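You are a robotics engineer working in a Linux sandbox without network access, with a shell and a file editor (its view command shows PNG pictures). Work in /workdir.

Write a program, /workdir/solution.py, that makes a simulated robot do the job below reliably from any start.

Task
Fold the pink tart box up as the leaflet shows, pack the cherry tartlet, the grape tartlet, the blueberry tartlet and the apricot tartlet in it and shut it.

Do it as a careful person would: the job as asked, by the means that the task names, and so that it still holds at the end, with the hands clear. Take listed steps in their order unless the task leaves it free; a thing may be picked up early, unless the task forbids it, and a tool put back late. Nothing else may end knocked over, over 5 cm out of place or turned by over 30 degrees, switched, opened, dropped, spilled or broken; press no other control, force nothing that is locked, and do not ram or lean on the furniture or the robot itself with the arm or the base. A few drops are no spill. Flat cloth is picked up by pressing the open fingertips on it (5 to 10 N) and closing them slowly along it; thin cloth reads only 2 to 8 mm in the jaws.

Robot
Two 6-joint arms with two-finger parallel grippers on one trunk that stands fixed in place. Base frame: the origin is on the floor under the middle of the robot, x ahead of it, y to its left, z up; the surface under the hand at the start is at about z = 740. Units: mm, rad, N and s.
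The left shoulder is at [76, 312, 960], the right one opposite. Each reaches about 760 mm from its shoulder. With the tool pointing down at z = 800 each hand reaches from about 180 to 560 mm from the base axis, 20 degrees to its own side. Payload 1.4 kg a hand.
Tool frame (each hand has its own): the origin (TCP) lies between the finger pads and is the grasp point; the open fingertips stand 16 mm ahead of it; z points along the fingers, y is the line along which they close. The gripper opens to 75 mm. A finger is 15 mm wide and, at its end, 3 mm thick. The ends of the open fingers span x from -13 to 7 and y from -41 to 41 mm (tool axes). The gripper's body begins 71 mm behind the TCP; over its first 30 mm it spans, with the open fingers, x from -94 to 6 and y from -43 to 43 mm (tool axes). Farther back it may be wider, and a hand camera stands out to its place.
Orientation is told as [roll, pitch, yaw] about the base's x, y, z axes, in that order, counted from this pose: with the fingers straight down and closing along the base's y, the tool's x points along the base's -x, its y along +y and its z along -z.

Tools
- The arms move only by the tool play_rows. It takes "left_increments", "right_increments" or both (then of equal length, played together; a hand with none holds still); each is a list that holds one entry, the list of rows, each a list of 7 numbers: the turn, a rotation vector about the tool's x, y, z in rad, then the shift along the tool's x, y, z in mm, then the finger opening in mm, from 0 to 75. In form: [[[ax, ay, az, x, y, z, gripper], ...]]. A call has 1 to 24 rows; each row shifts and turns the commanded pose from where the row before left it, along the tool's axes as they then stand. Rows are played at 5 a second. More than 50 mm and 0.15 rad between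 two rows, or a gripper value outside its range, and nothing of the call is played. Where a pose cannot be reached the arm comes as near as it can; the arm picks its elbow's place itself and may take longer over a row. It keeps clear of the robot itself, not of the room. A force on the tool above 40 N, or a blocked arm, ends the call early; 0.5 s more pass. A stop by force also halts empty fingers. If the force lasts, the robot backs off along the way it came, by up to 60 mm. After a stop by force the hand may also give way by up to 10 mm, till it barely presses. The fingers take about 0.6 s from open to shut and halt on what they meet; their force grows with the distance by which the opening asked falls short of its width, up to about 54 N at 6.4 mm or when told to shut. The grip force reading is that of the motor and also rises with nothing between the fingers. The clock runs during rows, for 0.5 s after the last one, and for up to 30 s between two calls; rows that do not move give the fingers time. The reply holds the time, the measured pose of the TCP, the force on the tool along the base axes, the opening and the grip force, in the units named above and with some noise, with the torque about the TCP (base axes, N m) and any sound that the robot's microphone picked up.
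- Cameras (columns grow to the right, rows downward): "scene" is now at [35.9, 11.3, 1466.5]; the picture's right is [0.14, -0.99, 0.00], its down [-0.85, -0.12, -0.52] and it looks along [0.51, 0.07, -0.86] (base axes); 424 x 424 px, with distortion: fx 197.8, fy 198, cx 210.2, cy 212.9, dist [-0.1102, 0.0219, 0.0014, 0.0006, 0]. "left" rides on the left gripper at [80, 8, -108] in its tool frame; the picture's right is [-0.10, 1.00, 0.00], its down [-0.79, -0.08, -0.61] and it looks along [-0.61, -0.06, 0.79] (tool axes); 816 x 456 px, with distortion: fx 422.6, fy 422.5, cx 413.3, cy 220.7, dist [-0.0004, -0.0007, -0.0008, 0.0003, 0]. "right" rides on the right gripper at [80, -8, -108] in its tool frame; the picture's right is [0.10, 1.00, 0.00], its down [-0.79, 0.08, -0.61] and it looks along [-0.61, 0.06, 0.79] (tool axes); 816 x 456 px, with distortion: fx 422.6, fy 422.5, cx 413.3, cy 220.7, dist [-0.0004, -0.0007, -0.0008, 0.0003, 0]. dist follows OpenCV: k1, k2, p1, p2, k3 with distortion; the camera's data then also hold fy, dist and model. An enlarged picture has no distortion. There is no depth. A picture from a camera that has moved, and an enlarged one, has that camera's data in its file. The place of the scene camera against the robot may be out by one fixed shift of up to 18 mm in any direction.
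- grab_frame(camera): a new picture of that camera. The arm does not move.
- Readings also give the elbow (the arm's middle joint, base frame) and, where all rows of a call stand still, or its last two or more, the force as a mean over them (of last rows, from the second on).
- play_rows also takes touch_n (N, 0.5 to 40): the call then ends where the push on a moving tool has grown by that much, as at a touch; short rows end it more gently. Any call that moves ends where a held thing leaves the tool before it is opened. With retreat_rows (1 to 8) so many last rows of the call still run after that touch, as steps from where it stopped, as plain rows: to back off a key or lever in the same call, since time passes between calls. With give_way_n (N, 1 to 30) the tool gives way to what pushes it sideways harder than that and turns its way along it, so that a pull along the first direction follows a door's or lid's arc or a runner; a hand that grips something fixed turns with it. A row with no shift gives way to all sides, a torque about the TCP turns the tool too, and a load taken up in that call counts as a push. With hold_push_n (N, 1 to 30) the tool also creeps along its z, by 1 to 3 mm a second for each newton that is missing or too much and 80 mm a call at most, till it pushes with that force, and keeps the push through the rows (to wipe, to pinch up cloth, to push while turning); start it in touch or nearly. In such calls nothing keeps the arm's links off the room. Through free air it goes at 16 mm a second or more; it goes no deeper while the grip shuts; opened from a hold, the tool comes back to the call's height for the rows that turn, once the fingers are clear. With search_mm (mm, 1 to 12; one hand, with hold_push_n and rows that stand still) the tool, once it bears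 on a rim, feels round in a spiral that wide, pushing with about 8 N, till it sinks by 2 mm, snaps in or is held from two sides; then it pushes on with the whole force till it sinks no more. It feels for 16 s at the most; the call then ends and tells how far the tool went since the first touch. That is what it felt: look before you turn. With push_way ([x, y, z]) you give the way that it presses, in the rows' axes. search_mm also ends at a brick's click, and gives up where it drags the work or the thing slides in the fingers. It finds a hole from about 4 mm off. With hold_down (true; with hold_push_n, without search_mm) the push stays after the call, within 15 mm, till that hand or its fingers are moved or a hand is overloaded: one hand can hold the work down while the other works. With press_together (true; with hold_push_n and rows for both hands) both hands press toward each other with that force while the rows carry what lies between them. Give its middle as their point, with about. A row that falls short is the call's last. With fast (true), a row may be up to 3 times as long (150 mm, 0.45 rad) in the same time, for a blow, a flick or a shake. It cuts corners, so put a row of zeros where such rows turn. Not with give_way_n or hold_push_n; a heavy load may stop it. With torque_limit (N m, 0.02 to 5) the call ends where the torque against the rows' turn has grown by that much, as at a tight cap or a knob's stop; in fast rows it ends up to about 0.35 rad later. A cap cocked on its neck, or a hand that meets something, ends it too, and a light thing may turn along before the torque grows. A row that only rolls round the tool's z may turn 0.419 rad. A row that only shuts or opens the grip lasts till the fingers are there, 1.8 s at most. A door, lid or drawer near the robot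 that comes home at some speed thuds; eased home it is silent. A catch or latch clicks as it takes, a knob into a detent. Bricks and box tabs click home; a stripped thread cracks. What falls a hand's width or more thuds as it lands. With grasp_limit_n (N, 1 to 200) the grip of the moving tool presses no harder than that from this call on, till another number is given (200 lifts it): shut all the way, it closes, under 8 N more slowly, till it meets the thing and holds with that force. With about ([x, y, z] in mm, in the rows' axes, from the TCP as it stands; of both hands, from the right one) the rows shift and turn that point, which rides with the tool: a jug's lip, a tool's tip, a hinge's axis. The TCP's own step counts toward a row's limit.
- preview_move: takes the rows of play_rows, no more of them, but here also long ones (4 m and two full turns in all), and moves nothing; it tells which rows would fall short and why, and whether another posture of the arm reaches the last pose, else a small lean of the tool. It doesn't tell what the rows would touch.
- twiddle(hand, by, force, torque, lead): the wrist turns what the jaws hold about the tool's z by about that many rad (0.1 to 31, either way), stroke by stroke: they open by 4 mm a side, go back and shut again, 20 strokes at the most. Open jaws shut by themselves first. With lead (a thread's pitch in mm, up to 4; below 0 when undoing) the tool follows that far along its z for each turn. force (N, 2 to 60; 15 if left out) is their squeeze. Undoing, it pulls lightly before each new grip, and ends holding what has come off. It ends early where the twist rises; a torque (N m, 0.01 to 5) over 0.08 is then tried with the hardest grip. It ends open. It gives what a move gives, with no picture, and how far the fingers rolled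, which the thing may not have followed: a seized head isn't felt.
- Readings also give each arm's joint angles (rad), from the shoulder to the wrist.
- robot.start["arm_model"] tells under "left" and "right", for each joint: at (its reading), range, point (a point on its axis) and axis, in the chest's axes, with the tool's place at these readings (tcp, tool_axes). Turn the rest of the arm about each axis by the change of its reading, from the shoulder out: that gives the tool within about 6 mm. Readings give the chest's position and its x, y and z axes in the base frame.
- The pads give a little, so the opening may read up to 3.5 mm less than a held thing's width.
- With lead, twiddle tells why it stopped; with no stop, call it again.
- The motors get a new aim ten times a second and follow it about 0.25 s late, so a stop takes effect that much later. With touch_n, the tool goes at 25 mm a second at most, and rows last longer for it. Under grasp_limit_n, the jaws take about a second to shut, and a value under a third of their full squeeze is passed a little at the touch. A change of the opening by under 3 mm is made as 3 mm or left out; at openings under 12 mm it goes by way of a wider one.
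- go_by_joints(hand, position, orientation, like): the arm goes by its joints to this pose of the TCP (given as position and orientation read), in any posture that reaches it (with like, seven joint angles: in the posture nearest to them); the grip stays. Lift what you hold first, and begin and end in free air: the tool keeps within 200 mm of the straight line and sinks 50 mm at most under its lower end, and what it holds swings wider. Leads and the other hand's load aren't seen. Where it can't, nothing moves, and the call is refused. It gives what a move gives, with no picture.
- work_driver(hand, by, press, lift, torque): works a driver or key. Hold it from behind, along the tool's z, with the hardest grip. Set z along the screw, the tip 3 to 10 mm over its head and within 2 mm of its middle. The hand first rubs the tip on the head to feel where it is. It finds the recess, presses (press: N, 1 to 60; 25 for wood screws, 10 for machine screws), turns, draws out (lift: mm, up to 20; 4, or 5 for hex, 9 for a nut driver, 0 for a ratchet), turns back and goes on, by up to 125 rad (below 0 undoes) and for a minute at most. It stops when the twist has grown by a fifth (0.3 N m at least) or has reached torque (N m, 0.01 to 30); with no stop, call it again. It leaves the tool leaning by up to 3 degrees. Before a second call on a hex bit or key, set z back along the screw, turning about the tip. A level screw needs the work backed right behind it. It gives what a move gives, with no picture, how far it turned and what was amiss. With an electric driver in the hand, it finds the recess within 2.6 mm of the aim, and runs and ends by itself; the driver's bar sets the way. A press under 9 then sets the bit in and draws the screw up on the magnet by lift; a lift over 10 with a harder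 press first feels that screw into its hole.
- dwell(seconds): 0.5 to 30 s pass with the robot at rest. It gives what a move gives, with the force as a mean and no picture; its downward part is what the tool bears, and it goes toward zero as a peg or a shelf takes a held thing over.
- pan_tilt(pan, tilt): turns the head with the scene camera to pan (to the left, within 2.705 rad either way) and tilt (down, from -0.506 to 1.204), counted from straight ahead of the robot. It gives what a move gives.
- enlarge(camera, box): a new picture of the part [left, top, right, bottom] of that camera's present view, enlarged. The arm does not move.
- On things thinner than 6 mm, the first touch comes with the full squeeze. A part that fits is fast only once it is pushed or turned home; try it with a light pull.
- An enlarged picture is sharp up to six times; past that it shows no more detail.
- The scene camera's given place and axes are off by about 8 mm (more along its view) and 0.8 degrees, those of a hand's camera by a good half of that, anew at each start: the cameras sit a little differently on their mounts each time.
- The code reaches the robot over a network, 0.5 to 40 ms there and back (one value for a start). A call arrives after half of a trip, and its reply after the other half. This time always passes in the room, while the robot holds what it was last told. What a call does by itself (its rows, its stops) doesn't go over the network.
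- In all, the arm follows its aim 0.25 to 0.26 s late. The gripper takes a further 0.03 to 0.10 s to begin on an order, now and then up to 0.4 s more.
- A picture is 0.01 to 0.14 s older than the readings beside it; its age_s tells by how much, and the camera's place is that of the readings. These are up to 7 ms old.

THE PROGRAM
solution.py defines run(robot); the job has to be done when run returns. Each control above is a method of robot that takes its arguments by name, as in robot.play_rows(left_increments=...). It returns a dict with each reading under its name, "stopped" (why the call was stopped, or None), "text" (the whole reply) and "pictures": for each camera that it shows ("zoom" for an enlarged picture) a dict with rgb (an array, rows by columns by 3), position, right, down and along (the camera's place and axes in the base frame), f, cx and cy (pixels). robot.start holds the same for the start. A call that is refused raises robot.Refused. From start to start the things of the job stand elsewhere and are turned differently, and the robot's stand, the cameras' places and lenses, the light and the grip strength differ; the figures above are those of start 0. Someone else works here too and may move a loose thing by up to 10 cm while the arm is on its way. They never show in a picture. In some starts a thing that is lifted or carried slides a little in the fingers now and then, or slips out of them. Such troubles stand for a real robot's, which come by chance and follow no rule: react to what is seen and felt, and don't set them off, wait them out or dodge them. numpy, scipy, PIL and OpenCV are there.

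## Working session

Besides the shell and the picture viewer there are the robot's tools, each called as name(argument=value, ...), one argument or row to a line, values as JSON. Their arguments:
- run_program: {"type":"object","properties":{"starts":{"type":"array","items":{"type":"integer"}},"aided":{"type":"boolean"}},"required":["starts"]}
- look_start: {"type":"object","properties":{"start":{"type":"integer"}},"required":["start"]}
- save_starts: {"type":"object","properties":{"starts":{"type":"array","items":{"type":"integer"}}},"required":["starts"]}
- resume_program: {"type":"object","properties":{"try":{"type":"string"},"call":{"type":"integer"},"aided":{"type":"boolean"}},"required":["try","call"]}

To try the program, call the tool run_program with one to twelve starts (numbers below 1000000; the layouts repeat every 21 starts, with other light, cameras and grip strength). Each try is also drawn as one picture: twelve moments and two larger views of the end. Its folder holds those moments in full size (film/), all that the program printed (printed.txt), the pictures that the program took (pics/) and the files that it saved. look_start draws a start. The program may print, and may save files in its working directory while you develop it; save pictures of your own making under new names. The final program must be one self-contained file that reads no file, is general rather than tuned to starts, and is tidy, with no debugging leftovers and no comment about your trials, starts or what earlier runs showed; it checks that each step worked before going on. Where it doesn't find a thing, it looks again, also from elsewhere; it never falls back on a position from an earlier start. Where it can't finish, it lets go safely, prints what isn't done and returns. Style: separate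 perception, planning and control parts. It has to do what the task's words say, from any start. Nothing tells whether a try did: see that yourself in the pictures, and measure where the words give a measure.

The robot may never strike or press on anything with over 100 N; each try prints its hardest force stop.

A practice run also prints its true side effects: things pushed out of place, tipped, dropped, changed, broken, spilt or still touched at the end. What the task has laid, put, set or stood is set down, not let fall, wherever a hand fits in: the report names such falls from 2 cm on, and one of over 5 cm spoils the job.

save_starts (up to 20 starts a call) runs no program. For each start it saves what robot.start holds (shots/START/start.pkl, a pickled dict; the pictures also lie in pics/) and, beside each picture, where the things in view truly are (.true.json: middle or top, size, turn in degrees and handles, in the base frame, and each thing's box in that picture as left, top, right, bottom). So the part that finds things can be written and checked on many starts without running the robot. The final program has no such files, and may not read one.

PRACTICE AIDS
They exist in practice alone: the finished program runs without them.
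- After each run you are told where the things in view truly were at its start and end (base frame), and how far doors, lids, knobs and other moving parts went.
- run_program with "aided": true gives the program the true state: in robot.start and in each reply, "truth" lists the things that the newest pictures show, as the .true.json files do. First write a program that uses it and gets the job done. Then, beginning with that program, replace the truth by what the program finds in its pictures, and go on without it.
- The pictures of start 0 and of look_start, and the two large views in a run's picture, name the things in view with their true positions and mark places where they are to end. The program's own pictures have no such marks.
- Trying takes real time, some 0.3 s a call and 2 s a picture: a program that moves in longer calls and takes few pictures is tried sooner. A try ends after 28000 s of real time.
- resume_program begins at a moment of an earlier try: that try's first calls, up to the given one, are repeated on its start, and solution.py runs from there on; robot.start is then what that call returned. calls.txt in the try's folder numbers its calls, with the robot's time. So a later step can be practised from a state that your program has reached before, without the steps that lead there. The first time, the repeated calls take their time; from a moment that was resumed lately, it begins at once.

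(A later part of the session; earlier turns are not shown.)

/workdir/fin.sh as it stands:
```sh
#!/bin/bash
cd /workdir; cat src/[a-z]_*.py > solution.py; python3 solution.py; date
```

run_program(
  starts=[221,224,218,225,226,227,228,229,230,231,245,242],
  aided=true,
)

```text
start 221: the program ran to its end; ended at 1151 s after 721 calls; force stops 0; side effects: none; picture: runs/107_start221/film.png
truly, at the start (base frame, mm): pink tart box middle [360.0, -191.0, 742.0], turned 180.0 degrees; cherry tartlet middle [347.0, 256.0, 762.0], turned 153.0 degrees; pink tart box inside top [360.0, -193.0, 743.0], turned 180.0 degrees; grape tartlet middle [270.0, 295.0, 762.0], turned 176.0 degrees; blueberry tartlet middle [301.0, 167.0, 762.0], turned -161.0 degrees; apricot tartlet middle [225.0, 206.0, 762.0], turned -138.0 degrees; pastry board middle [286.0, 231.0, 746.0], turned 153.0 degrees; pink tart box right front ear middle [254.0, -79.0, 741.0], turned to 0.0 degrees (shut 90.0, open 0.0); pink tart box front wall middle [360.0, -80.0, 741.0], turned to 0.0 degrees (shut 90.0, open 0.0); pink tart box wall top middle [360.0, -52.0, 741.0], turned to -0.0 degrees (shut 90.0, open 0.0); pink tart box inner wall middle [360.0, -25.0, 741.0], turned to -0.0 degrees (shut 90.0, open 0.0); pink tart box right side middle [254.0, -191.0, 742.0], turned to -0.0 degrees (shut 90.0, open 0.0); pink tart box left front ear middle [466.0, -79.0, 741.0], turned to 0.0 degrees (shut 90.0, open 0.0); pink tart box right back ear middle [254.0, -302.0, 742.0], turned to -0.0 degrees (shut 90.0, open 0.0); pink tart box left side middle [466.0, -191.0, 742.0], turned to -0.0 degrees (shut 90.0, open 0.0); pink tart box back wall middle [360.0, -303.0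, 742.0], turned to -0.0 degrees (shut 90.0, open 0.0)
truly, at the end (base frame, mm): pink tart box middle [385.0, -125.0, 741.0], turned 178.0 degrees; pastry board middle [286.0, 231.0, 746.0], turned 153.0 degrees; pink tart box right back ear middle [327.0, -206.0, 766.0], turned to 89.4 degrees (shut 90.0, open 0.0); pink tart box back wall middle [381.0, -212.0, 766.0], turned to 87.6 degrees (shut 90.0, open 0.0); pink tart box right lid wing middle [307.0, -126.0, 768.0], turned to 89.5 degrees (shut 90.0, open 0.0); pink tart box right side middle [303.0, -121.0, 766.0], turned to 90.1 degrees (shut 90.0, open 0.0); pink tart box lid middle [384.0, -132.0, 787.0], turned to 94.7 degrees (shut 90.0, open 0.0); pink tart box left lid wing middle [461.0, -132.0, 768.0], turned to 90.7 degrees (shut 90.0, open 0.0); pink tart box left side middle [466.0, -128.0, 766.0], turned to 89.8 degrees (shut 90.0, open 0.0); pink tart box right front ear middle [336.0, -39.0, 766.0], turned to 89.6 degrees (shut 90.0, open 0.0)
truly, parts that move: pink tart box right front ear turns from 90 (shut) to 0 (open) degrees: 0 at the start, -73.3 to 152.3 on the way, 89.6 at the end; pink tart box front wall turns from 90 (shut) to 0 (open) degrees: 0 at the start, 0 to 91.3 on the way, 89.4 at the end; pink tart box wall top turns from 90 (shut) to 0 (open) degrees: -0 at the start, -0.2 to 98.3 on the way, 90.8 at the end; pink tart box inner wall turns from 90 (shut) to 0 (open) degrees: -0 at the start, -0 to 110.4 on the way, 88.4 at the end; pink tart box right side turns from 90 (shut) to 0 (open) degrees: -0 at the start, -0 to 159.3 on the way, 90.1 at the end; pink tart box left front ear turns from 90 (shut) to 0 (open) degrees: 0 at the start, -16.4 to 155.9 on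 the way, 89.6 at the end; pink tart box right back ear turns from 90 (shut) to 0 (open) degrees: -0 at the start, -73.3 to 151.8 on the way, 89.4 at the end; pink tart box left side turns from 90 (shut) to 0 (open) degrees: -0 at the start, -0 to 142.1 on the way, 89.8 at the end

start 224: the program ran to its end; ended at 1101 s after 672 calls; force stops 0; side effects: none; picture: runs/107_start224/film.png
truly, at the start (base frame, mm): pink tart box middle [410.0, -241.0, 742.0], turned 180.0 degrees; cherry tartlet middle [373.0, 181.0, 762.0], turned 164.0 degrees; pink tart box inside top [410.0, -243.0, 743.0], turned 180.0 degrees; grape tartlet middle [290.0, 205.0, 762.0], turned -173.0 degrees; blueberry tartlet middle [345.0, 85.0, 762.0], turned -150.0 degrees; apricot tartlet middle [262.0, 109.0, 762.0], turned -127.0 degrees; pastry board middle [317.0, 145.0, 746.0], turned 164.0 degrees; pink tart box right front ear middle [304.0, -129.0, 741.0], turned to 0.0 degrees (shut 90.0, open 0.0); pink tart box right side middle [304.0, -241.0, 742.0], turned to -0.0 degrees (shut 90.0, open 0.0); pink tart box front wall middle [410.0, -130.0, 741.0], turned to 0.0 degrees (shut 90.0, open 0.0); pink tart box wall top middle [410.0, -102.0, 741.0], turned to -0.0 degrees (shut 90.0, open 0.0); pink tart box inner wall middle [410.0, -75.0, 741.0], turned to -0.0 degrees (shut 90.0, open 0.0); pink tart box left front ear middle [516.0, -129.0, 741.0], turned to 0.0 degrees (shut 90.0, open 0.0); pink tart box right back ear middle [304.0, -352.0, 742.0], turned to -0.0 degrees (shut 90.0, open 0.0); pink tart box left side middle [516.0, -242.0, 742.0], turned to -0.0 degrees (shut 90.0, open 0.0); pink tart box back wall middle [410.0,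 -353.0, 742.0], turned to -0.0 degrees (shut 90.0, open 0.0)
truly, at the end (base frame, mm): pink tart box middle [380.0, -139.0, 741.0], turned -180.0 degrees; pink tart box inside top [380.0, -141.0, 743.0], turned -180.0 degrees; pink tart box right back ear middle [326.0, -222.0, 766.0], turned to 89.4 degrees (shut 90.0, open 0.0); pink tart box back wall middle [380.0, -227.0, 766.0], turned to 87.6 degrees (shut 90.0, open 0.0); pink tart box right lid wing middle [305.0, -144.0, 768.0], turned to 95.3 degrees (shut 90.0, open 0.0); pink tart box right side middle [298.0, -139.0, 766.0], turned to 90.0 degrees (shut 90.0, open 0.0); pink tart box lid middle [380.0, -146.0, 787.0], turned to 94.7 degrees (shut 90.0, open 0.0); pastry board middle [317.0, 145.0, 746.0], turned 164.0 degrees; pink tart box left lid wing middle [456.0, -144.0, 768.0], turned to 91.1 degrees (shut 90.0, open 0.0); pink tart box left side middle [461.0, -139.0, 766.0], turned to 89.6 degrees (shut 90.0, open 0.0); pink tart box wall top middle [380.0, -55.0, 790.0], turned to 90.6 degrees (shut 90.0, open 0.0); pink tart box lid flap middle [380.0, -64.0, 764.0], turned to 85.0 degrees (shut 90.0, open 0.0); pink tart box inner wall middle [380.0, -59.0, 766.0], turned to 88.5 degrees (shut 90.0, open 0.0); pink tart box front wall middle [380.0, -52.0, 766.0], turned to 89.4 degrees (shut 90.0, open 0.0)
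truly, parts that move: pink tart box right front ear turns from 90 (shut) to 0 (open) degrees: 0 at the start, -77.1 to 156.8 on the way, 89.6 at the end; pink tart box right side turns from 90 (shut) to 0 (open) degrees: -0 at the start, -0 to 160.6 on the way, 90 at the end; pink tart box front wall turns from 90 (shut) to 0 (open) degrees: 0 at the start, 0 to 90.9 on the way, 89.4 at the end; pink tart box wall top turns from 90 (shut) to 0 (open) degrees: -0 at the start, -0.2 to 97.7 on the way, 90.6 at the end; pink tart box inner wall turns from 90 (shut) to 0 (open) degrees: -0 at the start, -0 to 110.8 on the way, 88.5 at the end; pink tart box left front ear turns from 90 (shut) to 0 (open) degrees: 0 at the start, -25.8 to 154.7 on the way, 89.6 at the end; pink tart box right back ear turns from 90 (shut) to 0 (open) degrees: -0 at the start, -77.1 to 150.3 on the way, 89.4 at the end; pink tart box left side turns from 90 (shut) to 0 (open) degrees: -0 at the start, -0 to 145.7 on the way, 89.6 at the end

start 218: the program ran to its end; ended at 1027 s after 645 calls; force stops 0; side effects: none; picture: runs/107_start218/film.png
truly, at the start (base frame, mm): pink tart box middle [460.0, -191.0, 742.0], turned 180.0 degrees; cherry tartlet middle [449.0, 229.0, 762.0], turned 144.0 degrees; pink tart box inside top [460.0, -193.0, 743.0], turned 180.0 degrees; grape tartlet middle [380.0, 280.0, 762.0], turned 167.0 degrees; blueberry tartlet middle [390.0, 149.0, 762.0], turned -170.0 degrees; apricot tartlet middle [321.0, 200.0, 762.0], turned -147.0 degrees; pastry board middle [385.0, 215.0, 746.0], turned 144.0 degrees; pink tart box right front ear middle [354.0, -79.0, 741.0], turned to 0.0 degrees (shut 90.0, open 0.0); pink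 tart box right side middle [354.0, -191.0, 742.0], turned to -0.0 degrees (shut 90.0, open 0.0); pink tart box front wall middle [460.0, -80.0, 741.0], turned to 0.0 degrees (shut 90.0, open 0.0); pink tart box wall top middle [460.0, -52.0, 741.0], turned to -0.0 degrees (shut 90.0, open 0.0); pink tart box inner wall middle [460.0, -25.0, 741.0], turned to -0.0 degrees (shut 90.0, open 0.0); pink tart box right back ear middle [354.0, -302.0, 742.0], turned to -0.0 degrees (shut 90.0, open 0.0); pink tart box back wall middle [460.0, -303.0, 742.0], turned to -0.0 degrees (shut 90.0, open 0.0); pink tart box left front ear middle [566.0, -79.0, 741.0], turned to 0.0 degrees (shut 90.0, open 0.0); pink tart box left side middle [566.0, -192.0, 742.0], turned to -0.0 degrees (shut 90.0, open 0.0)
truly, at the end (base frame, mm): pink tart box middle [376.0, -147.0, 741.0], turned 179.0 degrees; pink tart box inside top [376.0, -148.0, 743.0], turned 179.0 degrees; pink tart box right back ear middle [320.0, -229.0, 766.0], turned to 89.5 degrees (shut 90.0, open 0.0); pink tart box back wall middle [374.0, -234.0, 766.0], turned to 87.6 degrees (shut 90.0, open 0.0); pastry board middle [385.0, 215.0, 746.0], turned 144.0 degrees; pink tart box right lid wing middle [300.0, -149.0, 768.0], turned to 94.7 degrees (shut 90.0, open 0.0); pink tart box right side middle [295.0, -144.0, 766.0], turned to 90.2 degrees (shut 90.0, open 0.0); pink tart box lid middle [376.0, -154.0, 787.0], turned to 94.7 degrees (shut 90.0, open 0.0); pink tart box left lid wing middle [453.0, -153.0, 768.0], turned to 90.4 degrees (shut 90.0, open 0.0); pink tart box left side middle [458.0, -149.0, 766.0], turned to 89.6 degrees (shut 90.0, open 0.0); pink tart box wall top middle [378.0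, -63.0, 790.0], turned to 92.1 degrees (shut 90.0, open 0.0); pink tart box lid flap middle [378.0, -71.0, 764.0], turned to 85.0 degrees (shut 90.0, open 0.0); pink tart box inner wall middle [378.0, -67.0, 766.0], turned to 87.1 degrees (shut 90.0, open 0.0); pink tart box front wall middle [378.0, -60.0, 766.0], turned to 89.4 degrees (shut 90.0, open 0.0)
truly, parts that move: pink tart box right front ear turns from 90 (shut) to 0 (open) degrees: 0 at the start, -77.5 to 155 on the way, 89.6 at the end; pink tart box right side turns from 90 (shut) to 0 (open) degrees: -0 at the start, -0 to 160.6 on the way, 90.2 at the end; pink tart box front wall turns from 90 (shut) to 0 (open) degrees: 0 at the start, 0 to 91.1 on the way, 89.4 at the end; pink tart box wall top turns from 90 (shut) to 0 (open) degrees: -0 at the start, -0.2 to 98.6 on the way, 92.1 at the end; pink tart box inner wall turns from 90 (shut) to 0 (open) degrees: -0 at the start, -0 to 110.7 on the way, 87.1 at the end; pink tart box right back ear turns from 90 (shut) to 0 (open) degrees: -0 at the start, -77.4 to 154.5 on the way, 89.5 at the end; pink tart box back wall turns from 90 (shut) to 0 (open) degrees: -0 at the start, -0.9 to 90.5 on the way, 87.6 at the end; pink tart box left front ear turns from 90 (shut) to 0 (open) degrees: 0 at the start, -23.1 to 156.1 on the way, 89.6 at the end

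start 225: the program ran to its end; ended at 1128 s after 698 calls; force stops 0; side effects: none; picture: runs/107_start225/film.png
truly, at the start (base frame, mm): pink tart box middle [510.0, -192.0, 742.0], turned 180.0 degrees; cherry tartlet middle [494.0, 230.0, 762.0], turned 148.0 degrees; pink tart box inside top [510.0, -193.0, 743.0], turned 180.0 degrees; grape tartlet middle [421.0, 276.0, 762.0], turned 171.0 degrees; blueberry tartlet middle [440.0, 146.0, 762.0], turned -166.0 degrees; apricot tartlet middle [367.0, 192.0, 762.0], turned -143.0 degrees; pink tart box right front ear middle [404.0, -79.0, 741.0], turned to 0.0 degrees (shut 90.0, open 0.0); pink tart box right side middle [404.0, -191.0, 742.0], turned to -0.0 degrees (shut 90.0, open 0.0); pink tart box right back ear middle [404.0, -302.0, 742.0], turned to -0.0 degrees (shut 90.0, open 0.0); pink tart box front wall middle [510.0, -80.0, 741.0], turned to 0.0 degrees (shut 90.0, open 0.0); pink tart box wall top middle [510.0, -52.0, 741.0], turned to -0.0 degrees (shut 90.0, open 0.0); pink tart box inner wall middle [510.0, -25.0, 741.0], turned to -0.0 degrees (shut 90.0, open 0.0); pink tart box back wall middle [510.0, -303.0, 742.0], turned to -0.0 degrees (shut 90.0, open 0.0); pastry board middle [431.0, 211.0, 746.0], turned 148.0 degrees; pink tart box right lid wing middle [414.0, -412.0, 741.0], turned to 0.0 degrees (shut 90.0, open 0.0); pink tart box left front ear middle [616.0, -79.0, 741.0], turned to 0.0 degrees (shut 90.0, open 0.0)
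truly, at the end (base frame, mm): pink tart box middle [375.0, -136.0, 741.0], turned 179.0 degrees; pink tart box right back ear middle [320.0, -219.0, 766.0], turned to 89.4 degrees (shut 90.0, open 0.0); pink tart box back wall middle [374.0, -224.0, 766.0], turned to 87.6 degrees (shut 90.0, open 0.0); pink tart box right lid wing middle [299.0, -140.0, 768.0], turned to 94.4 degrees (shut 90.0, open 0.0); pink tart box right side middle [293.0, -135.0, 766.0], turned to 89.9 degrees (shut 90.0, open 0.0); pastry board middle [431.0, 211.0, 746.0], turned 148.0 degrees; pink tart box lid middle [375.0, -143.0, 787.0], turned to 94.7 degrees (shut 90.0, open 0.0); pink tart box left lid wing middle [452.0, -142.0, 768.0], turned to 90.1 degrees (shut 90.0, open 0.0); pink tart box left side middle [457.0, -137.0, 766.0], turned to 89.6 degrees (shut 90.0, open 0.0); pink tart box right front ear middle [324.0, -52.0, 766.0], turned to 89.6 degrees (shut 90.0, open 0.0); pink tart box wall top middle [376.0, -53.0, 790.0], turned to 91.3 degrees (shut 90.0, open 0.0); pink tart box lid flap middle [376.0, -61.0, 764.0], turned to 85.0 degrees (shut 90.0, open 0.0); pink tart box inner wall middle [376.0, -57.0, 766.0], turned to 87.8 degrees (shut 90.0, open 0.0)
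truly, parts that move: pink tart box right front ear turns from 90 (shut) to 0 (open) degrees: 0 at the start, -78.7 to 154.9 on the way, 89.6 at the end; pink tart box right side turns from 90 (shut) to 0 (open) degrees: -0 at the start, -0 to 160.9 on the way, 89.9 at the end; pink tart box right back ear turns from 90 (shut) to 0 (open) degrees: -0 at the start, -78.6 to 150.5 on the way, 89.4 at the end; pink tart box front wall turns from 90 (shut) to 0 (open) degrees: 0 at the start, -0.8 to 91.3 on the way, 89.4 at the end; pink tart box wall top turns from 90 (shut) to 0 (open) degrees: -0 at the start, -0.2 to 98.4 on the way, 91.3 at the end; pink tart box inner wall turns from 90 (shut) to 0 (open) degrees: -0 at the start, -0 to 110.4 on the way, 87.8 at the end; pink tart box back wall turns from 90 (shut) to 0 (open) degrees: -0 at the start, -0.9 to 90.5 on the way, 87.6 at the end; pink tart box right lid wing turns from 90 (shut) to 0 (open) degrees: 0 at the start, 0 to 164.2 on the way, 94.4 at the end

start 226: the program ran to its end; ended at 1074 s after 661 calls; force stops 1, the hardest at 40 N; side effects: none; picture: runs/107_start226/film.png
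truly, at the start (base frame, mm): pink tart box middle [510.0, -142.0, 742.0], turned 180.0 degrees; cherry tartlet middle [506.0, 201.0, 762.0], turned 99.0 degrees; pink tart box inside top [510.0, -143.0, 743.0], turned 180.0 degrees; grape tartlet middle [493.0, 286.0, 762.0], turned 122.0 degrees; blueberry tartlet middle [408.0, 186.0, 762.0], turned 145.0 degrees; apricot tartlet middle [394.0, 271.0, 762.0], turned 168.0 degrees; pastry board middle [450.0, 236.0, 746.0], turned 99.0 degrees; pink tart box right front ear middle [404.0, -29.0, 741.0], turned to 0.0 degrees (shut 90.0, open 0.0); pink tart box right side middle [404.0, -141.0, 742.0], turned to -0.0 degrees (shut 90.0, open 0.0); pink tart box inner wall middle [510.0, 25.0, 741.0], turned to -0.0 degrees (shut 90.0, open 0.0); pink tart box wall top middle [510.0, -2.0, 741.0], turned to -0.0 degrees (shut 90.0, open 0.0); pink tart box front wall middle [510.0, -30.0, 741.0], turned to 0.0 degrees (shut 90.0, open 0.0); pink tart box right back ear middle [404.0, -252.0, 742.0], turned to -0.0 degrees (shut 90.0, open 0.0); pink tart box back wall middle [510.0, -253.0, 742.0], turned to -0.0 degrees (shut 90.0, open 0.0); pink tart box left front ear middle [616.0, -29.0, 741.0], turned to 0.0 degrees (shut 90.0, open 0.0); pink tart box right lid wing middle [414.0, -362.0, 741.0], turned to 0.0 degrees (shut 90.0, open 0.0)
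truly, at the end (base frame, mm): pink tart box middle [391.0, -128.0, 741.0], turned -179.0 degrees; pink tart box right back ear middle [339.0, -212.0, 766.0], turned to 89.5 degrees (shut 90.0, open 0.0); pink tart box back wall middle [392.0, -215.0, 766.0], turned to 87.6 degrees (shut 90.0, open 0.0); pastry board middle [450.0, 236.0, 746.0], turned 99.0 degrees; pink tart box right lid wing middle [316.0, -133.0, 768.0], turned to 93.9 degrees (shut 90.0, open 0.0); pink tart box right side middle [310.0, -129.0, 766.0], turned to 90.4 degrees (shut 90.0, open 0.0); pink tart box lid middle [392.0, -135.0, 787.0], turned to 94.7 degrees (shut 90.0, open 0.0); pink tart box left lid wing middle [469.0, -132.0, 768.0], turned to 89.9 degrees (shut 90.0, open 0.0); pink tart box left side middle [473.0, -127.0, 766.0], turned to 89.6 degrees (shut 90.0, open 0.0); pink tart box right front ear middle [338.0, -45.0, 766.0], turned to 89.6 degrees (shut 90.0, open 0.0); pink tart box wall top middle [391.0, -44.0, 790.0], turned to 91.0 degrees (shut 90.0, open 0.0); pink tart box lid flap middle [391.0, -53.0, 764.0], turned to 85.0 degrees (shut 90.0, open 0.0)
truly, parts that move: pink tart box right front ear turns from 90 (shut) to 0 (open) degrees: 0 at the start, -76.8 to 154.3 on the way, 89.6 at the end; pink tart box right side turns from 90 (shut) to 0 (open) degrees: -0 at the start, -0 to 160.3 on the way, 90.4 at the end; pink tart box inner wall turns from 90 (shut) to 0 (open) degrees: -0 at the start, -0 to 110.8 on the way, 88.1 at the end; pink tart box wall top turns from 90 (shut) to 0 (open) degrees: -0 at the start, -0.2 to 98.2 on the way, 91 at the end; pink tart box front wall turns from 90 (shut) to 0 (open) degrees: 0 at the start, 0 to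 90.7 on the way, 89.4 at the end; pink tart box right back ear turns from 90 (shut) to 0 (open) degrees: -0 at the start, -76.7 to 151.4 on the way, 89.5 at the end; pink tart box back wall turns from 90 (shut) to 0 (open) degrees: -0 at the start, -0.8 to 90.5 on the way, 87.6 at the end; pink tart box left front ear turns from 90 (shut) to 0 (open) degrees: 0 at the start, -25.6 to 153 on the way, 89.6 at the end

start 227: the program ran to its end; ended at 1058 s after 655 calls; force stops 0; side effects: none; picture: runs/107_start227/film.png
truly, at the start (base frame, mm): pink tart box middle [460.0, -191.0, 742.0], turned 180.0 degrees; cherry tartlet middle [458.0, 164.0, 762.0], turned 94.0 degrees; pink tart box inside top [460.0, -193.0, 743.0], turned 180.0 degrees; grape tartlet middle [452.0, 249.0, 762.0], turned 117.0 degrees; blueberry tartlet middle [358.0, 157.0, 762.0], turned 140.0 degrees; apricot tartlet middle [352.0, 243.0, 762.0], turned 163.0 degrees; pink tart box right front ear middle [354.0, -79.0, 741.0], turned to 0.0 degrees (shut 90.0, open 0.0); pink tart box right side middle [354.0, -191.0, 742.0], turned to -0.0 degrees (shut 90.0, open 0.0); pink tart box front wall middle [460.0, -80.0, 741.0], turned to 0.0 degrees (shut 90.0, open 0.0); pink tart box wall top middle [460.0, -52.0, 741.0], turned to -0.0 degrees (shut 90.0, open 0.0); pink tart box inner wall middle [460.0, -25.0, 741.0], turned to -0.0 degrees (shut 90.0, open 0.0); pink tart box right back ear middle [354.0, -302.0, 742.0], turned to -0.0 degrees (shut 90.0, open 0.0); pastry board middle [405.0, 203.0, 746.0], turned 94.0 degrees; pink tart box back wall middle [460.0, -303.0, 742.0], turned to -0.0 degrees (shut 90.0, open 0.0); pink tart box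 left front ear middle [566.0, -79.0, 741.0], turned to 0.0 degrees (shut 90.0, open 0.0); pink tart box left side middle [566.0, -191.0, 742.0], turned to -0.0 degrees (shut 90.0, open 0.0)
truly, at the end (base frame, mm): pink tart box middle [377.0, -137.0, 741.0], turned -179.0 degrees; pink tart box right back ear middle [324.0, -221.0, 766.0], turned to 89.5 degrees (shut 90.0, open 0.0); pink tart box back wall middle [378.0, -225.0, 766.0], turned to 87.6 degrees (shut 90.0, open 0.0); pink tart box right lid wing middle [301.0, -142.0, 768.0], turned to 92.5 degrees (shut 90.0, open 0.0); pastry board middle [405.0, 203.0, 746.0], turned 94.0 degrees; pink tart box right side middle [296.0, -138.0, 766.0], turned to 90.3 degrees (shut 90.0, open 0.0); pink tart box lid middle [377.0, -144.0, 787.0], turned to 94.7 degrees (shut 90.0, open 0.0); pink tart box left lid wing middle [454.0, -141.0, 768.0], turned to 90.4 degrees (shut 90.0, open 0.0); pink tart box left side middle [459.0, -136.0, 766.0], turned to 90.3 degrees (shut 90.0, open 0.0); pink tart box wall top middle [376.0, -53.0, 790.0], turned to 90.9 degrees (shut 90.0, open 0.0); pink tart box lid flap middle [377.0, -62.0, 764.0], turned to 84.9 degrees (shut 90.0, open 0.0); pink tart box inner wall middle [377.0, -57.0, 766.0], turned to 88.3 degrees (shut 90.0, open 0.0); pink tart box front wall middle [376.0, -50.0, 766.0], turned to 89.4 degrees (shut 90.0, open 0.0)
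truly, parts that move: pink tart box right front ear turns from 90 (shut) to 0 (open) degrees: 0 at the start, -77.4 to 155.9 on the way, 89.6 at the end; pink tart box right side turns from 90 (shut) to 0 (open) degrees: -0 at the start, -0 to 160.4 on the way, 90.3 at the end; pink tart box front wall turns from 90 (shut) to 0 (open) degrees: 0 at the start, -0.1 to 91 on the way, 89.4 at the end; pink tart box wall top turns from 90 (shut) to 0 (open) degrees: -0 at the start, -0.2 to 98.4 on the way, 90.9 at the end; pink tart box inner wall turns from 90 (shut) to 0 (open) degrees: -0 at the start, -0 to 111.3 on the way, 88.3 at the end; pink tart box right back ear turns from 90 (shut) to 0 (open) degrees: -0 at the start, -77.4 to 152.1 on the way, 89.5 at the end; pink tart box back wall turns from 90 (shut) to 0 (open) degrees: -0 at the start, -0.7 to 90.5 on the way, 87.6 at the end; pink tart box left front ear turns from 90 (shut) to 0 (open) degrees: 0 at the start, -26.3 to 160.1 on the way, 89.6 at the end

start 228: the program ran to its end; ended at 1072 s after 662 calls; force stops 0; side effects: none; picture: runs/107_start228/film.png
truly, at the start (base frame, mm): pink tart box middle [460.0, -141.0, 742.0], turned 180.0 degrees; cherry tartlet middle [408.0, 332.0, 762.0], turned -96.0 degrees; pink tart box inside top [460.0, -143.0, 743.0], turned 180.0 degrees; grape tartlet middle [399.0, 246.0, 762.0], turned -73.0 degrees; blueberry tartlet middle [507.0, 321.0, 762.0], turned -50.0 degrees; apricot tartlet middle [498.0, 236.0, 762.0], turned -27.0 degrees; pink tart box right front ear middle [354.0, -29.0, 741.0], turned to 0.0 degrees (shut 90.0, open 0.0); pink tart box right side middle [354.0, -141.0, 742.0], turned to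 -0.0 degrees (shut 90.0, open 0.0); pink tart box front wall middle [460.0, -30.0, 741.0], turned to 0.0 degrees (shut 90.0, open 0.0); pink tart box wall top middle [460.0, -2.0, 741.0], turned to -0.0 degrees (shut 90.0, open 0.0); pink tart box inner wall middle [460.0, 25.0, 741.0], turned to -0.0 degrees (shut 90.0, open 0.0); pink tart box right back ear middle [354.0, -252.0, 742.0], turned to -0.0 degrees (shut 90.0, open 0.0); pink tart box back wall middle [460.0, -253.0, 742.0], turned to -0.0 degrees (shut 90.0, open 0.0); pink tart box left front ear middle [566.0, -29.0, 741.0], turned to 0.0 degrees (shut 90.0, open 0.0); pink tart box left side middle [566.0, -142.0, 742.0], turned to -0.0 degrees (shut 90.0, open 0.0); pink tart box right lid wing middle [364.0, -362.0, 741.0], turned to 0.0 degrees (shut 90.0, open 0.0)
truly, at the end (base frame, mm): pink tart box middle [383.0, -127.0, 741.0], turned -177.0 degrees; pink tart box inside top [384.0, -128.0, 743.0], turned -177.0 degrees; pink tart box right back ear middle [334.0, -213.0, 766.0], turned to 89.4 degrees (shut 90.0, open 0.0); pink tart box back wall middle [389.0, -214.0, 766.0], turned to 87.6 degrees (shut 90.0, open 0.0); pastry board middle [453.0, 284.0, 746.0], turned -96.0 degrees; pink tart box right lid wing middle [308.0, -136.0, 768.0], turned to 93.7 degrees (shut 90.0, open 0.0); pink tart box right side middle [302.0, -131.0, 766.0], turned to 90.0 degrees (shut 90.0, open 0.0); pink tart box lid middle [384.0, -134.0, 787.0], turned to 94.7 degrees (shut 90.0, open 0.0); pink tart box left lid wing middle [460.0, -127.0, 768.0], turned to 91.1 degrees (shut 90.0, open 0.0); pink tart box left side middle [465.0, -122.0, 766.0], turned to 89.7 degrees (shut 90.0, open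 0.0); pink tart box wall top middle [379.0, -43.0, 791.0], turned to 90.1 degrees (shut 90.0, open 0.0); pink tart box lid flap middle [379.0, -52.0, 764.0], turned to 85.0 degrees (shut 90.0, open 0.0); pink tart box inner wall middle [379.0, -47.0, 766.0], turned to 89.1 degrees (shut 90.0, open 0.0)
truly, parts that move: pink tart box right front ear turns from 90 (shut) to 0 (open) degrees: 0 at the start, -78.1 to 149.1 on the way, 89.6 at the end; pink tart box right side turns from 90 (shut) to 0 (open) degrees: -0 at the start, -0 to 160.9 on the way, 90 at the end; pink tart box front wall turns from 90 (shut) to 0 (open) degrees: 0 at the start, -0.2 to 90.7 on the way, 89.4 at the end; pink tart box wall top turns from 90 (shut) to 0 (open) degrees: -0 at the start, -0.2 to 98.1 on the way, 90.1 at the end; pink tart box inner wall turns from 90 (shut) to 0 (open) degrees: -0 at the start, -0 to 110.9 on the way, 89.1 at the end; pink tart box right back ear turns from 90 (shut) to 0 (open) degrees: -0 at the start, -77.8 to 149.6 on the way, 89.4 at the end; pink tart box back wall turns from 90 (shut) to 0 (open) degrees: -0 at the start, -0.7 to 90.5 on the way, 87.6 at the end; pink tart box left front ear turns from 90 (shut) to 0 (open) degrees: 0 at the start, -18.2 to 151.4 on the way, 89.6 at the end

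start 229: the program ran to its end; ended at 1085 s after 679 calls; force stops 0; side effects: none; picture: runs/107_start229/film.png
truly, at the start (base frame, mm): pink tart box middle [460.0, -191.0, 742.0], turned 180.0 degrees; cherry tartlet middle [291.0, 106.0, 762.0], turned -17.0 degrees; pink tart box inside top [460.0, -193.0, 743.0], turned 180.0 degrees; grape tartlet middle [374.0, 82.0, 762.0], turned 6.0 degrees; blueberry tartlet middle [320.0, 202.0, 762.0], turned 29.0 degrees; apricot tartlet middle [403.0, 177.0, 762.0], turned 52.0 degrees; pink tart box right front ear middle [354.0, -79.0, 741.0], turned to 0.0 degrees (shut 90.0, open 0.0); pink tart box right side middle [354.0, -191.0, 742.0], turned to -0.0 degrees (shut 90.0, open 0.0); pink tart box front wall middle [460.0, -80.0, 741.0], turned to 0.0 degrees (shut 90.0, open 0.0); pink tart box wall top middle [460.0, -52.0, 741.0], turned to -0.0 degrees (shut 90.0, open 0.0); pink tart box inner wall middle [460.0, -25.0, 741.0], turned to -0.0 degrees (shut 90.0, open 0.0); pink tart box right back ear middle [354.0, -302.0, 742.0], turned to -0.0 degrees (shut 90.0, open 0.0); pastry board middle [347.0, 142.0, 746.0], turned -17.0 degrees; pink tart box back wall middle [460.0, -303.0, 742.0], turned to -0.0 degrees (shut 90.0, open 0.0); pink tart box left front ear middle [566.0, -79.0, 741.0], turned to 0.0 degrees (shut 90.0, open 0.0); pink tart box left side middle [566.0, -192.0, 742.0], turned to -0.0 degrees (shut 90.0, open 0.0)
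truly, at the end (base frame, mm): pink tart box middle [372.0, -124.0, 741.0], turned -179.0 degrees; pink tart box right back ear middle [320.0, -209.0, 766.0], turned to 89.5 degrees (shut 90.0, open 0.0); pink tart box back wall middle [374.0, -212.0, 766.0], turned to 87.6 degrees (shut 90.0, open 0.0); pink tart box right lid wing middle [296.0, -130.0, 768.0], turned to 93.1 degrees (shut 90.0, open 0.0); pink tart box right side middle [291.0, -126.0, 766.0], turned to 90.4 degrees (shut 90.0, open 0.0); pink tart box lid middle [372.0, -131.0, 787.0], turned to 94.7 degrees (shut 90.0, open 0.0); pastry board middle [347.0, 142.0, 746.0], turned -17.0 degrees; pink tart box left lid wing middle [449.0, -127.0, 768.0], turned to 90.6 degrees (shut 90.0, open 0.0); pink tart box left side middle [454.0, -122.0, 766.0], turned to 89.6 degrees (shut 90.0, open 0.0); pink tart box right front ear middle [318.0, -42.0, 766.0], turned to 89.6 degrees (shut 90.0, open 0.0); pink tart box wall top middle [370.0, -40.0, 791.0], turned to 90.5 degrees (shut 90.0, open 0.0); pink tart box lid flap middle [370.0, -49.0, 764.0], turned to 85.0 degrees (shut 90.0, open 0.0); pink tart box inner wall middle [370.0, -44.0, 766.0], turned to 88.7 degrees (shut 90.0, open 0.0)
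truly, parts that move: pink tart box right front ear turns from 90 (shut) to 0 (open) degrees: 0 at the start, -78.1 to 152.5 on the way, 89.6 at the end; pink tart box right side turns from 90 (shut) to 0 (open) degrees: -0 at the start, -0 to 160.7 on the way, 90.4 at the end; pink tart box front wall turns from 90 (shut) to 0 (open) degrees: 0 at the start, 0 to 90.6 on the way, 89.4 at the end; pink tart box wall top turns from 90 (shut) to 0 (open) degrees: -0 at the start, -0.2 to 98.3 on the way, 90.5 at the end; pink tart box inner wall turns from 90 (shut) to 0 (open) degrees: -0 at the start, -0 to 106.9 on the way, 88.7 at the end; pink tart box right back ear turns from 90 (shut) to 0 (open) degrees: -0 at the start, -77.8 to 151.3 on the way, 89.5 at the end; pink tart box back wall turns from 90 (shut) to 0 (open) degrees: -0 at the start, -0.8 to 90.5 on the way, 87.6 at the end; pink tart box left front ear turns from 90 (shut) to 0 (open) degrees: 0 at the start, -21.2 to 157.2 on the way, 89.6 at the end

start 230: the program ran to its end; ended at 1107 s after 693 calls; force stops 0; side effects: none; picture: runs/107_start230/film.png
truly, at the start (base frame, mm): pink tart box middle [460.0, -254.0, 742.0], turned -180.0 degrees; cherry tartlet middle [418.0, 32.0, 762.0], turned 80.0 degrees; pink tart box inside top [460.0, -256.0, 743.0], turned -180.0 degrees; grape tartlet middle [432.0, 117.0, 762.0], turned 103.0 degrees; blueberry tartlet middle [319.0, 49.0, 762.0], turned 126.0 degrees; apricot tartlet middle [334.0, 134.0, 762.0], turned 149.0 degrees; pastry board middle [376.0, 83.0, 746.0], turned 80.0 degrees; pink tart box right side middle [354.0, -254.0, 742.0], turned to -0.0 degrees (shut 90.0, open 0.0); pink tart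 box right front ear middle [354.0, -142.0, 741.0], turned to 0.0 degrees (shut 90.0, open 0.0); pink tart box right back ear middle [354.0, -365.0, 742.0], turned to -0.0 degrees (shut 90.0, open 0.0); pink tart box front wall middle [460.0, -143.0, 741.0], turned to 0.0 degrees (shut 90.0, open 0.0); pink tart box inner wall middle [460.0, -87.0, 741.0], turned to -0.0 degrees (shut 90.0, open 0.0); pink tart box wall top middle [460.0, -115.0, 741.0], turned to -0.0 degrees (shut 90.0, open 0.0); pink tart box back wall middle [460.0, -365.0, 742.0], turned to -0.0 degrees (shut 90.0, open 0.0); pink tart box right lid wing middle [364.0, -475.0, 741.0], turned to 0.0 degrees (shut 90.0, open 0.0); pink tart box left side middle [566.0, -254.0, 742.0], turned to -0.0 degrees (shut 90.0, open 0.0)
truly, at the end (base frame, mm): pink tart box middle [383.0, -131.0, 741.0], turned 179.0 degrees; pink tart box right back ear middle [327.0, -214.0, 766.0], turned to 89.4 degrees (shut 90.0, open 0.0); pink tart box back wall middle [381.0, -219.0, 766.0], turned to 87.6 degrees (shut 90.0, open 0.0); pink tart box right lid wing middle [308.0, -135.0, 768.0], turned to 95.7 degrees (shut 90.0, open 0.0); pink tart box right side middle [301.0, -130.0, 766.0], turned to 89.8 degrees (shut 90.0, open 0.0); pink tart box lid middle [383.0, -139.0, 787.0], turned to 94.7 degrees (shut 90.0, open 0.0); pastry board middle [375.0, 88.0, 746.0], turned 82.0 degrees; pink tart box left lid wing middle [460.0, -137.0, 768.0], turned to 90.3 degrees (shut 90.0, open 0.0); pink tart box left side middle [464.0, -133.0, 766.0], turned to 89.6 degrees (shut 90.0, open 0.0); pink tart box right front ear middle [332.0, -47.0, 766.0], turned to 89.6 degrees (shut 90.0, open 0.0); pink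 tart box wall top middle [384.0, -48.0, 790.0], turned to 90.8 degrees (shut 90.0, open 0.0); pink tart box lid flap middle [384.0, -56.0, 764.0], turned to 85.0 degrees (shut 90.0, open 0.0)
truly, parts that move: pink tart box right side turns from 90 (shut) to 0 (open) degrees: -0 at the start, -0 to 161.5 on the way, 89.8 at the end; pink tart box right front ear turns from 90 (shut) to 0 (open) degrees: 0 at the start, -78.9 to 154 on the way, 89.6 at the end; pink tart box right back ear turns from 90 (shut) to 0 (open) degrees: -0 at the start, -78.9 to 154.2 on the way, 89.4 at the end; pink tart box front wall turns from 90 (shut) to 0 (open) degrees: 0 at the start, 0 to 91 on the way, 89.4 at the end; pink tart box inner wall turns from 90 (shut) to 0 (open) degrees: -0 at the start, -0 to 110.6 on the way, 88.4 at the end; pink tart box wall top turns from 90 (shut) to 0 (open) degrees: -0 at the start, -0.2 to 98.3 on the way, 90.8 at the end; pink tart box back wall turns from 90 (shut) to 0 (open) degrees: -0 at the start, -0.7 to 90.5 on the way, 87.6 at the end; pink tart box right lid wing turns from 90 (shut) to 0 (open) degrees: 0 at the start, 0 to 166.5 on the way, 95.7 at the end

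start 231: the program ran to its end; ended at 1107 s after 687 calls; force stops 0; side effects: none; picture: runs/107_start231/film.png
truly, at the start (base frame, mm): pink tart box middle [360.0, -191.0, 742.0], turned 180.0 degrees; cherry tartlet middle [362.0, 165.0, 762.0], turned -51.0 degrees; pink tart box inside top [360.0, -193.0, 743.0], turned 180.0 degrees; grape tartlet middle [415.0, 98.0, 762.0], turned -28.0 degrees; blueberry tartlet middle [440.0, 228.0, 762.0], turned -5.0 degrees; apricot tartlet middle [494.0, 160.0, 762.0], turned 18.0 degrees; pink tart box front wall middle [360.0, -80.0, 741.0], turned to 0.0 degrees (shut 90.0, open 0.0); pink tart box right side middle [254.0, -191.0, 742.0], turned to -0.0 degrees (shut 90.0, open 0.0); pink tart box left side middle [466.0, -191.0, 742.0], turned to -0.0 degrees (shut 90.0, open 0.0); pink tart box wall top middle [360.0, -52.0, 741.0], turned to -0.0 degrees (shut 90.0, open 0.0); pink tart box back wall middle [360.0, -303.0, 742.0], turned to -0.0 degrees (shut 90.0, open 0.0); pink tart box right front ear middle [254.0, -79.0, 741.0], turned to 0.0 degrees (shut 90.0, open 0.0); pink tart box left front ear middle [466.0, -79.0, 741.0], turned to 0.0 degrees (shut 90.0, open 0.0); pink tart box inner wall middle [360.0, -25.0, 741.0], turned to -0.0 degrees (shut 90.0, open 0.0); pink tart box right back ear middle [254.0, -302.0, 742.0], turned to -0.0 degrees (shut 90.0, open 0.0); pink tart box left back ear middle [466.0, -302.0, 742.0], turned to -0.0 degrees (shut 90.0, open 0.0)
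truly, at the end (base frame, mm): pink tart box middle [375.0, -131.0, 741.0], turned -177.0 degrees; pink tart box right back ear middle [326.0, -217.0, 766.0], turned to 89.5 degrees (shut 90.0, open 0.0); pink tart box back wall middle [380.0, -218.0, 766.0], turned to 88.0 degrees (shut 90.0, open 0.0); pink tart box right lid wing middle [300.0, -139.0, 768.0], turned to 94.5 degrees (shut 90.0, open 0.0); pink tart box right side middle [294.0, -135.0, 766.0], turned to 90.2 degrees (shut 90.0, open 0.0); pink tart box lid middle [375.0, -138.0, 787.0], turned to 94.3 degrees (shut 90.0, open 0.0); pastry board middle [428.0, 163.0, 746.0], turned -51.0 degrees; pink tart box left lid wing middle [452.0, -131.0, 768.0], turned to 90.8 degrees (shut 90.0, open 0.0); pink tart box left side middle [457.0, -126.0, 766.0], turned to 89.6 degrees (shut 90.0, open 0.0); pink tart box wall top middle [370.0, -47.0, 791.0], turned to 89.5 degrees (shut 90.0, open 0.0); pink tart box lid flap middle [371.0, -56.0, 764.0], turned to 85.5 degrees (shut 90.0, open 0.0); pink tart box inner wall middle [371.0, -51.0, 766.0], turned to 89.6 degrees (shut 90.0, open 0.0); pink tart box front wall middle [370.0, -44.0, 766.0], turned to 89.4 degrees (shut 90.0, open 0.0)
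truly, parts that move: pink tart box front wall turns from 90 (shut) to 0 (open) degrees: 0 at the start, 0 to 91 on the way, 89.4 at the end; pink tart box right side turns from 90 (shut) to 0 (open) degrees: -0 at the start, -0 to 160.9 on the way, 90.2 at the end; pink tart box left side turns from 90 (shut) to 0 (open) degrees: -0 at the start, -0 to 144.7 on the way, 89.6 at the end; pink tart box wall top turns from 90 (shut) to 0 (open) degrees: -0 at the start, -0.2 to 98.2 on the way, 89.5 at the end; pink tart box back wall turns from 90 (shut) to 0 (open) degrees: -0 at the start, -0.6 to 90.5 on the way, 88 at the end; pink tart box right front ear turns from 90 (shut) to 0 (open) degrees: 0 at the start, -78.6 to 152.5 on the way, 89.6 at the end; pink tart box left front ear turns from 90 (shut) to 0 (open) degrees: 0 at the start, -23.3 to 153.3 on the way, 89.6 at the end; pink tart box inner wall turns from 90 (shut) to 0 (open) degrees: -0 at the start, -0 to 110.6 on the way, 89.6 at the end

start 245: the program ran to its end; ended at 1110 s after 673 calls; force stops 0; side effects: none; picture: runs/107_start245/film.png
truly, at the start (base frame, mm): pink tart box middle [410.0, -241.0, 742.0], turned 180.0 degrees; cherry tartlet middle [373.0, 181.0, 762.0], turned 164.0 degrees; pink tart box inside top [410.0, -243.0, 743.0], turned 180.0 degrees; grape tartlet middle [290.0, 205.0, 762.0], turned -173.0 degrees; blueberry tartlet middle [345.0, 85.0, 762.0], turned -150.0 degrees; apricot tartlet middle [262.0, 109.0, 762.0], turned -127.0 degrees; pink tart box right front ear middle [304.0, -129.0, 741.0], turned to 0.0 degrees (shut 90.0, open 0.0); pastry board middle [317.0, 145.0, 746.0], turned 164.0 degrees; pink tart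 box front wall middle [410.0, -130.0, 741.0], turned to 0.0 degrees (shut 90.0, open 0.0); pink tart box wall top middle [410.0, -102.0, 741.0], turned to -0.0 degrees (shut 90.0, open 0.0); pink tart box right side middle [304.0, -241.0, 742.0], turned to -0.0 degrees (shut 90.0, open 0.0); pink tart box inner wall middle [410.0, -75.0, 741.0], turned to -0.0 degrees (shut 90.0, open 0.0); pink tart box left front ear middle [516.0, -129.0, 741.0], turned to 0.0 degrees (shut 90.0, open 0.0); pink tart box right back ear middle [304.0, -352.0, 742.0], turned to -0.0 degrees (shut 90.0, open 0.0); pink tart box left side middle [516.0, -242.0, 742.0], turned to -0.0 degrees (shut 90.0, open 0.0); pink tart box back wall middle [410.0, -353.0, 742.0], turned to -0.0 degrees (shut 90.0, open 0.0)
truly, at the end (base frame, mm): pink tart box middle [381.0, -147.0, 741.0], turned 179.0 degrees; pink tart box right back ear middle [325.0, -229.0, 766.0], turned to 89.5 degrees (shut 90.0, open 0.0); pink tart box back wall middle [379.0, -234.0, 766.0], turned to 87.8 degrees (shut 90.0, open 0.0); pink tart box right lid wing middle [305.0, -149.0, 768.0], turned to 95.1 degrees (shut 90.0, open 0.0); pastry board middle [318.0, 145.0, 746.0], turned 164.0 degrees; pink tart box right side middle [300.0, -145.0, 766.0], turned to 90.6 degrees (shut 90.0, open 0.0); pink tart box lid middle [381.0, -153.0, 787.0], turned to 94.5 degrees (shut 90.0, open 0.0); pink tart box left lid wing middle [457.0, -153.0, 768.0], turned to 90.6 degrees (shut 90.0, open 0.0); pink tart box left side middle [462.0, -148.0, 766.0], turned to 89.6 degrees (shut 90.0, open 0.0); pink tart box right front ear middle [331.0, -62.0, 766.0], turned to 89.6 degrees (shut 90.0, open 0.0); pink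 tart box wall top middle [383.0, -63.0, 790.0], turned to 90.9 degrees (shut 90.0, open 0.0); pink tart box lid flap middle [382.0, -71.0, 764.0], turned to 85.2 degrees (shut 90.0, open 0.0); pink tart box inner wall middle [382.0, -67.0, 766.0], turned to 88.3 degrees (shut 90.0, open 0.0); pink tart box front wall middle [383.0, -60.0, 766.0], turned to 89.4 degrees (shut 90.0, open 0.0)
truly, parts that move: pink tart box right front ear turns from 90 (shut) to 0 (open) degrees: 0 at the start, -77.9 to 153.7 on the way, 89.6 at the end; pink tart box front wall turns from 90 (shut) to 0 (open) degrees: 0 at the start, 0 to 91.1 on the way, 89.4 at the end; pink tart box wall top turns from 90 (shut) to 0 (open) degrees: -0 at the start, -0.2 to 98.2 on the way, 90.9 at the end; pink tart box right side turns from 90 (shut) to 0 (open) degrees: -0 at the start, -0 to 160.7 on the way, 90.6 at the end; pink tart box inner wall turns from 90 (shut) to 0 (open) degrees: -0 at the start, -0 to 109.8 on the way, 88.3 at the end; pink tart box left front ear turns from 90 (shut) to 0 (open) degrees: 0 at the start, -22.8 to 147.9 on the way, 89.6 at the end; pink tart box right back ear turns from 90 (shut) to 0 (open) degrees: -0 at the start, -75.6 to 151.6 on the way, 89.5 at the end; pink tart box left side turns from 90 (shut) to 0 (open) degrees: -0 at the start, -0 to 144.4 on the way, 89.6 at the end

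start 242: the program ran to its end; ended at 1124 s after 694 calls; force stops 0; side effects: none; picture: runs/107_start242/film.png
truly, at the start (base frame, mm): pink tart box middle [360.0, -191.0, 742.0], turned 180.0 degrees; cherry tartlet middle [347.0, 256.0, 762.0], turned 153.0 degrees; pink tart box inside top [360.0, -193.0, 743.0], turned 180.0 degrees; grape tartlet middle [270.0, 296.0, 762.0], turned 176.0 degrees; blueberry tartlet middle [301.0, 167.0, 762.0], turned -161.0 degrees; apricot tartlet middle [224.0, 207.0, 762.0], turned -138.0 degrees; pastry board middle [286.0, 231.0, 746.0], turned 153.0 degrees; pink tart box front wall middle [360.0, -80.0, 741.0], turned to 0.0 degrees (shut 90.0, open 0.0); pink tart box wall top middle [360.0, -52.0, 741.0], turned to -0.0 degrees (shut 90.0, open 0.0); pink tart box right front ear middle [254.0, -79.0, 741.0], turned to 0.0 degrees (shut 90.0, open 0.0); pink tart box inner wall middle [360.0, -25.0, 741.0], turned to -0.0 degrees (shut 90.0, open 0.0); pink tart box right side middle [254.0, -191.0, 742.0], turned to -0.0 degrees (shut 90.0, open 0.0); pink tart box left front ear middle [466.0, -79.0, 741.0], turned to 0.0 degrees (shut 90.0, open 0.0); pink tart box left side middle [466.0, -191.0, 742.0], turned to -0.0 degrees (shut 90.0, open 0.0); pink tart box back wall middle [360.0, -303.0, 742.0], turned to -0.0 degrees (shut 90.0, open 0.0); pink tart box right back ear middle [254.0, -302.0, 742.0], turned to -0.0 degrees (shut 90.0, open 0.0)
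truly, at the end (base frame, mm): pink tart box middle [384.0, -128.0, 741.0], turned 180.0 degrees; pastry board middle [287.0, 231.0, 746.0], turned 153.0 degrees; pink tart box right back ear middle [329.0, -211.0, 766.0], turned to 89.4 degrees (shut 90.0, open 0.0); pink tart box back wall middle [383.0, -216.0, 766.0], turned to 87.6 degrees (shut 90.0, open 0.0); pink tart box right lid wing middle [307.0, -132.0, 768.0], turned to 92.7 degrees (shut 90.0, open 0.0); pink tart box right side middle [302.0, -127.0, 766.0], turned to 89.8 degrees (shut 90.0, open 0.0); pink tart box lid middle [384.0, -135.0, 787.0], turned to 94.7 degrees (shut 90.0, open 0.0); pink tart box left lid wing middle [460.0, -133.0, 768.0], turned to 90.7 degrees (shut 90.0, open 0.0); pink tart box left side middle [465.0, -129.0, 766.0], turned to 89.6 degrees (shut 90.0, open 0.0); pink tart box right front ear middle [332.0, -44.0, 766.0], turned to 89.6 degrees (shut 90.0, open 0.0); pink tart box wall top middle [384.0, -44.0, 791.0], turned to 90.0 degrees (shut 90.0, open 0.0); pink tart box lid flap middle [384.0, -53.0, 764.0], turned to 85.0 degrees (shut 90.0, open 0.0); pink tart box inner wall middle [384.0, -48.0, 766.0], turned to 89.2 degrees (shut 90.0, open 0.0)
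truly, parts that move: pink tart box front wall turns from 90 (shut) to 0 (open) degrees: 0 at the start, -0.4 to 91.2 on the way, 89.4 at the end; pink tart box wall top turns from 90 (shut) to 0 (open) degrees: -0 at the start, -0.2 to 97.8 on the way, 90 at the end; pink tart box right front ear turns from 90 (shut) to 0 (open) degrees: 0 at the start, -78.6 to 160 on the way, 89.6 at the end; pink tart box inner wall turns from 90 (shut) to 0 (open) degrees: -0 at the start, -0 to 110.9 on the way, 89.2 at the end; pink tart box right side turns from 90 (shut) to 0 (open) degrees: -0 at the start, -0 to 160.9 on the way, 89.8 at the end; pink tart box left front ear turns from 90 (shut) to 0 (open) degrees: 0 at the start, -18.5 to 153.5 on the way, 89.6 at the end; pink tart box left side turns from 90 (shut) to 0 (open) degrees: -0 at the start, -0 to 142.8 on the way, 89.6 at the end; pink tart box back wall turns from 90 (shut) to 0 (open) degrees: -0 at the start, -0.8 to 90.5 on the way, 87.6 at the end
```

```bash
cd /workdir && ./fin.sh && cmp solution.py bak/solution_106_final.py && for r in runs/107_*; do echo -n "${r: -3} "; grep -E "Trying|Moving|Packing|Carrying|Folding|slope" $r/out.txt | cut -c1-110 | tr '\n' '|'; echo; done
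```

```text
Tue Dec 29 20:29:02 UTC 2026
218 slope 0.097 True|
221 slope -0.024 True|
224 Carrying the grape tartlet: something is in the way.|slope 0.128 True|
225 slope 0.100 True|
226 Folding the near side: a move was cut short (stopped in row 3 (right hand): the force on the tool passed its l|slope 0.047 True|
227 slope 0.062 True|
228 slope 0.048 True|
229 slope 0.116 True|
230 slope 0.144 True|
231 slope 0.060 True|
242 slope 0.095 True|
245 slope 0.042 True|
```

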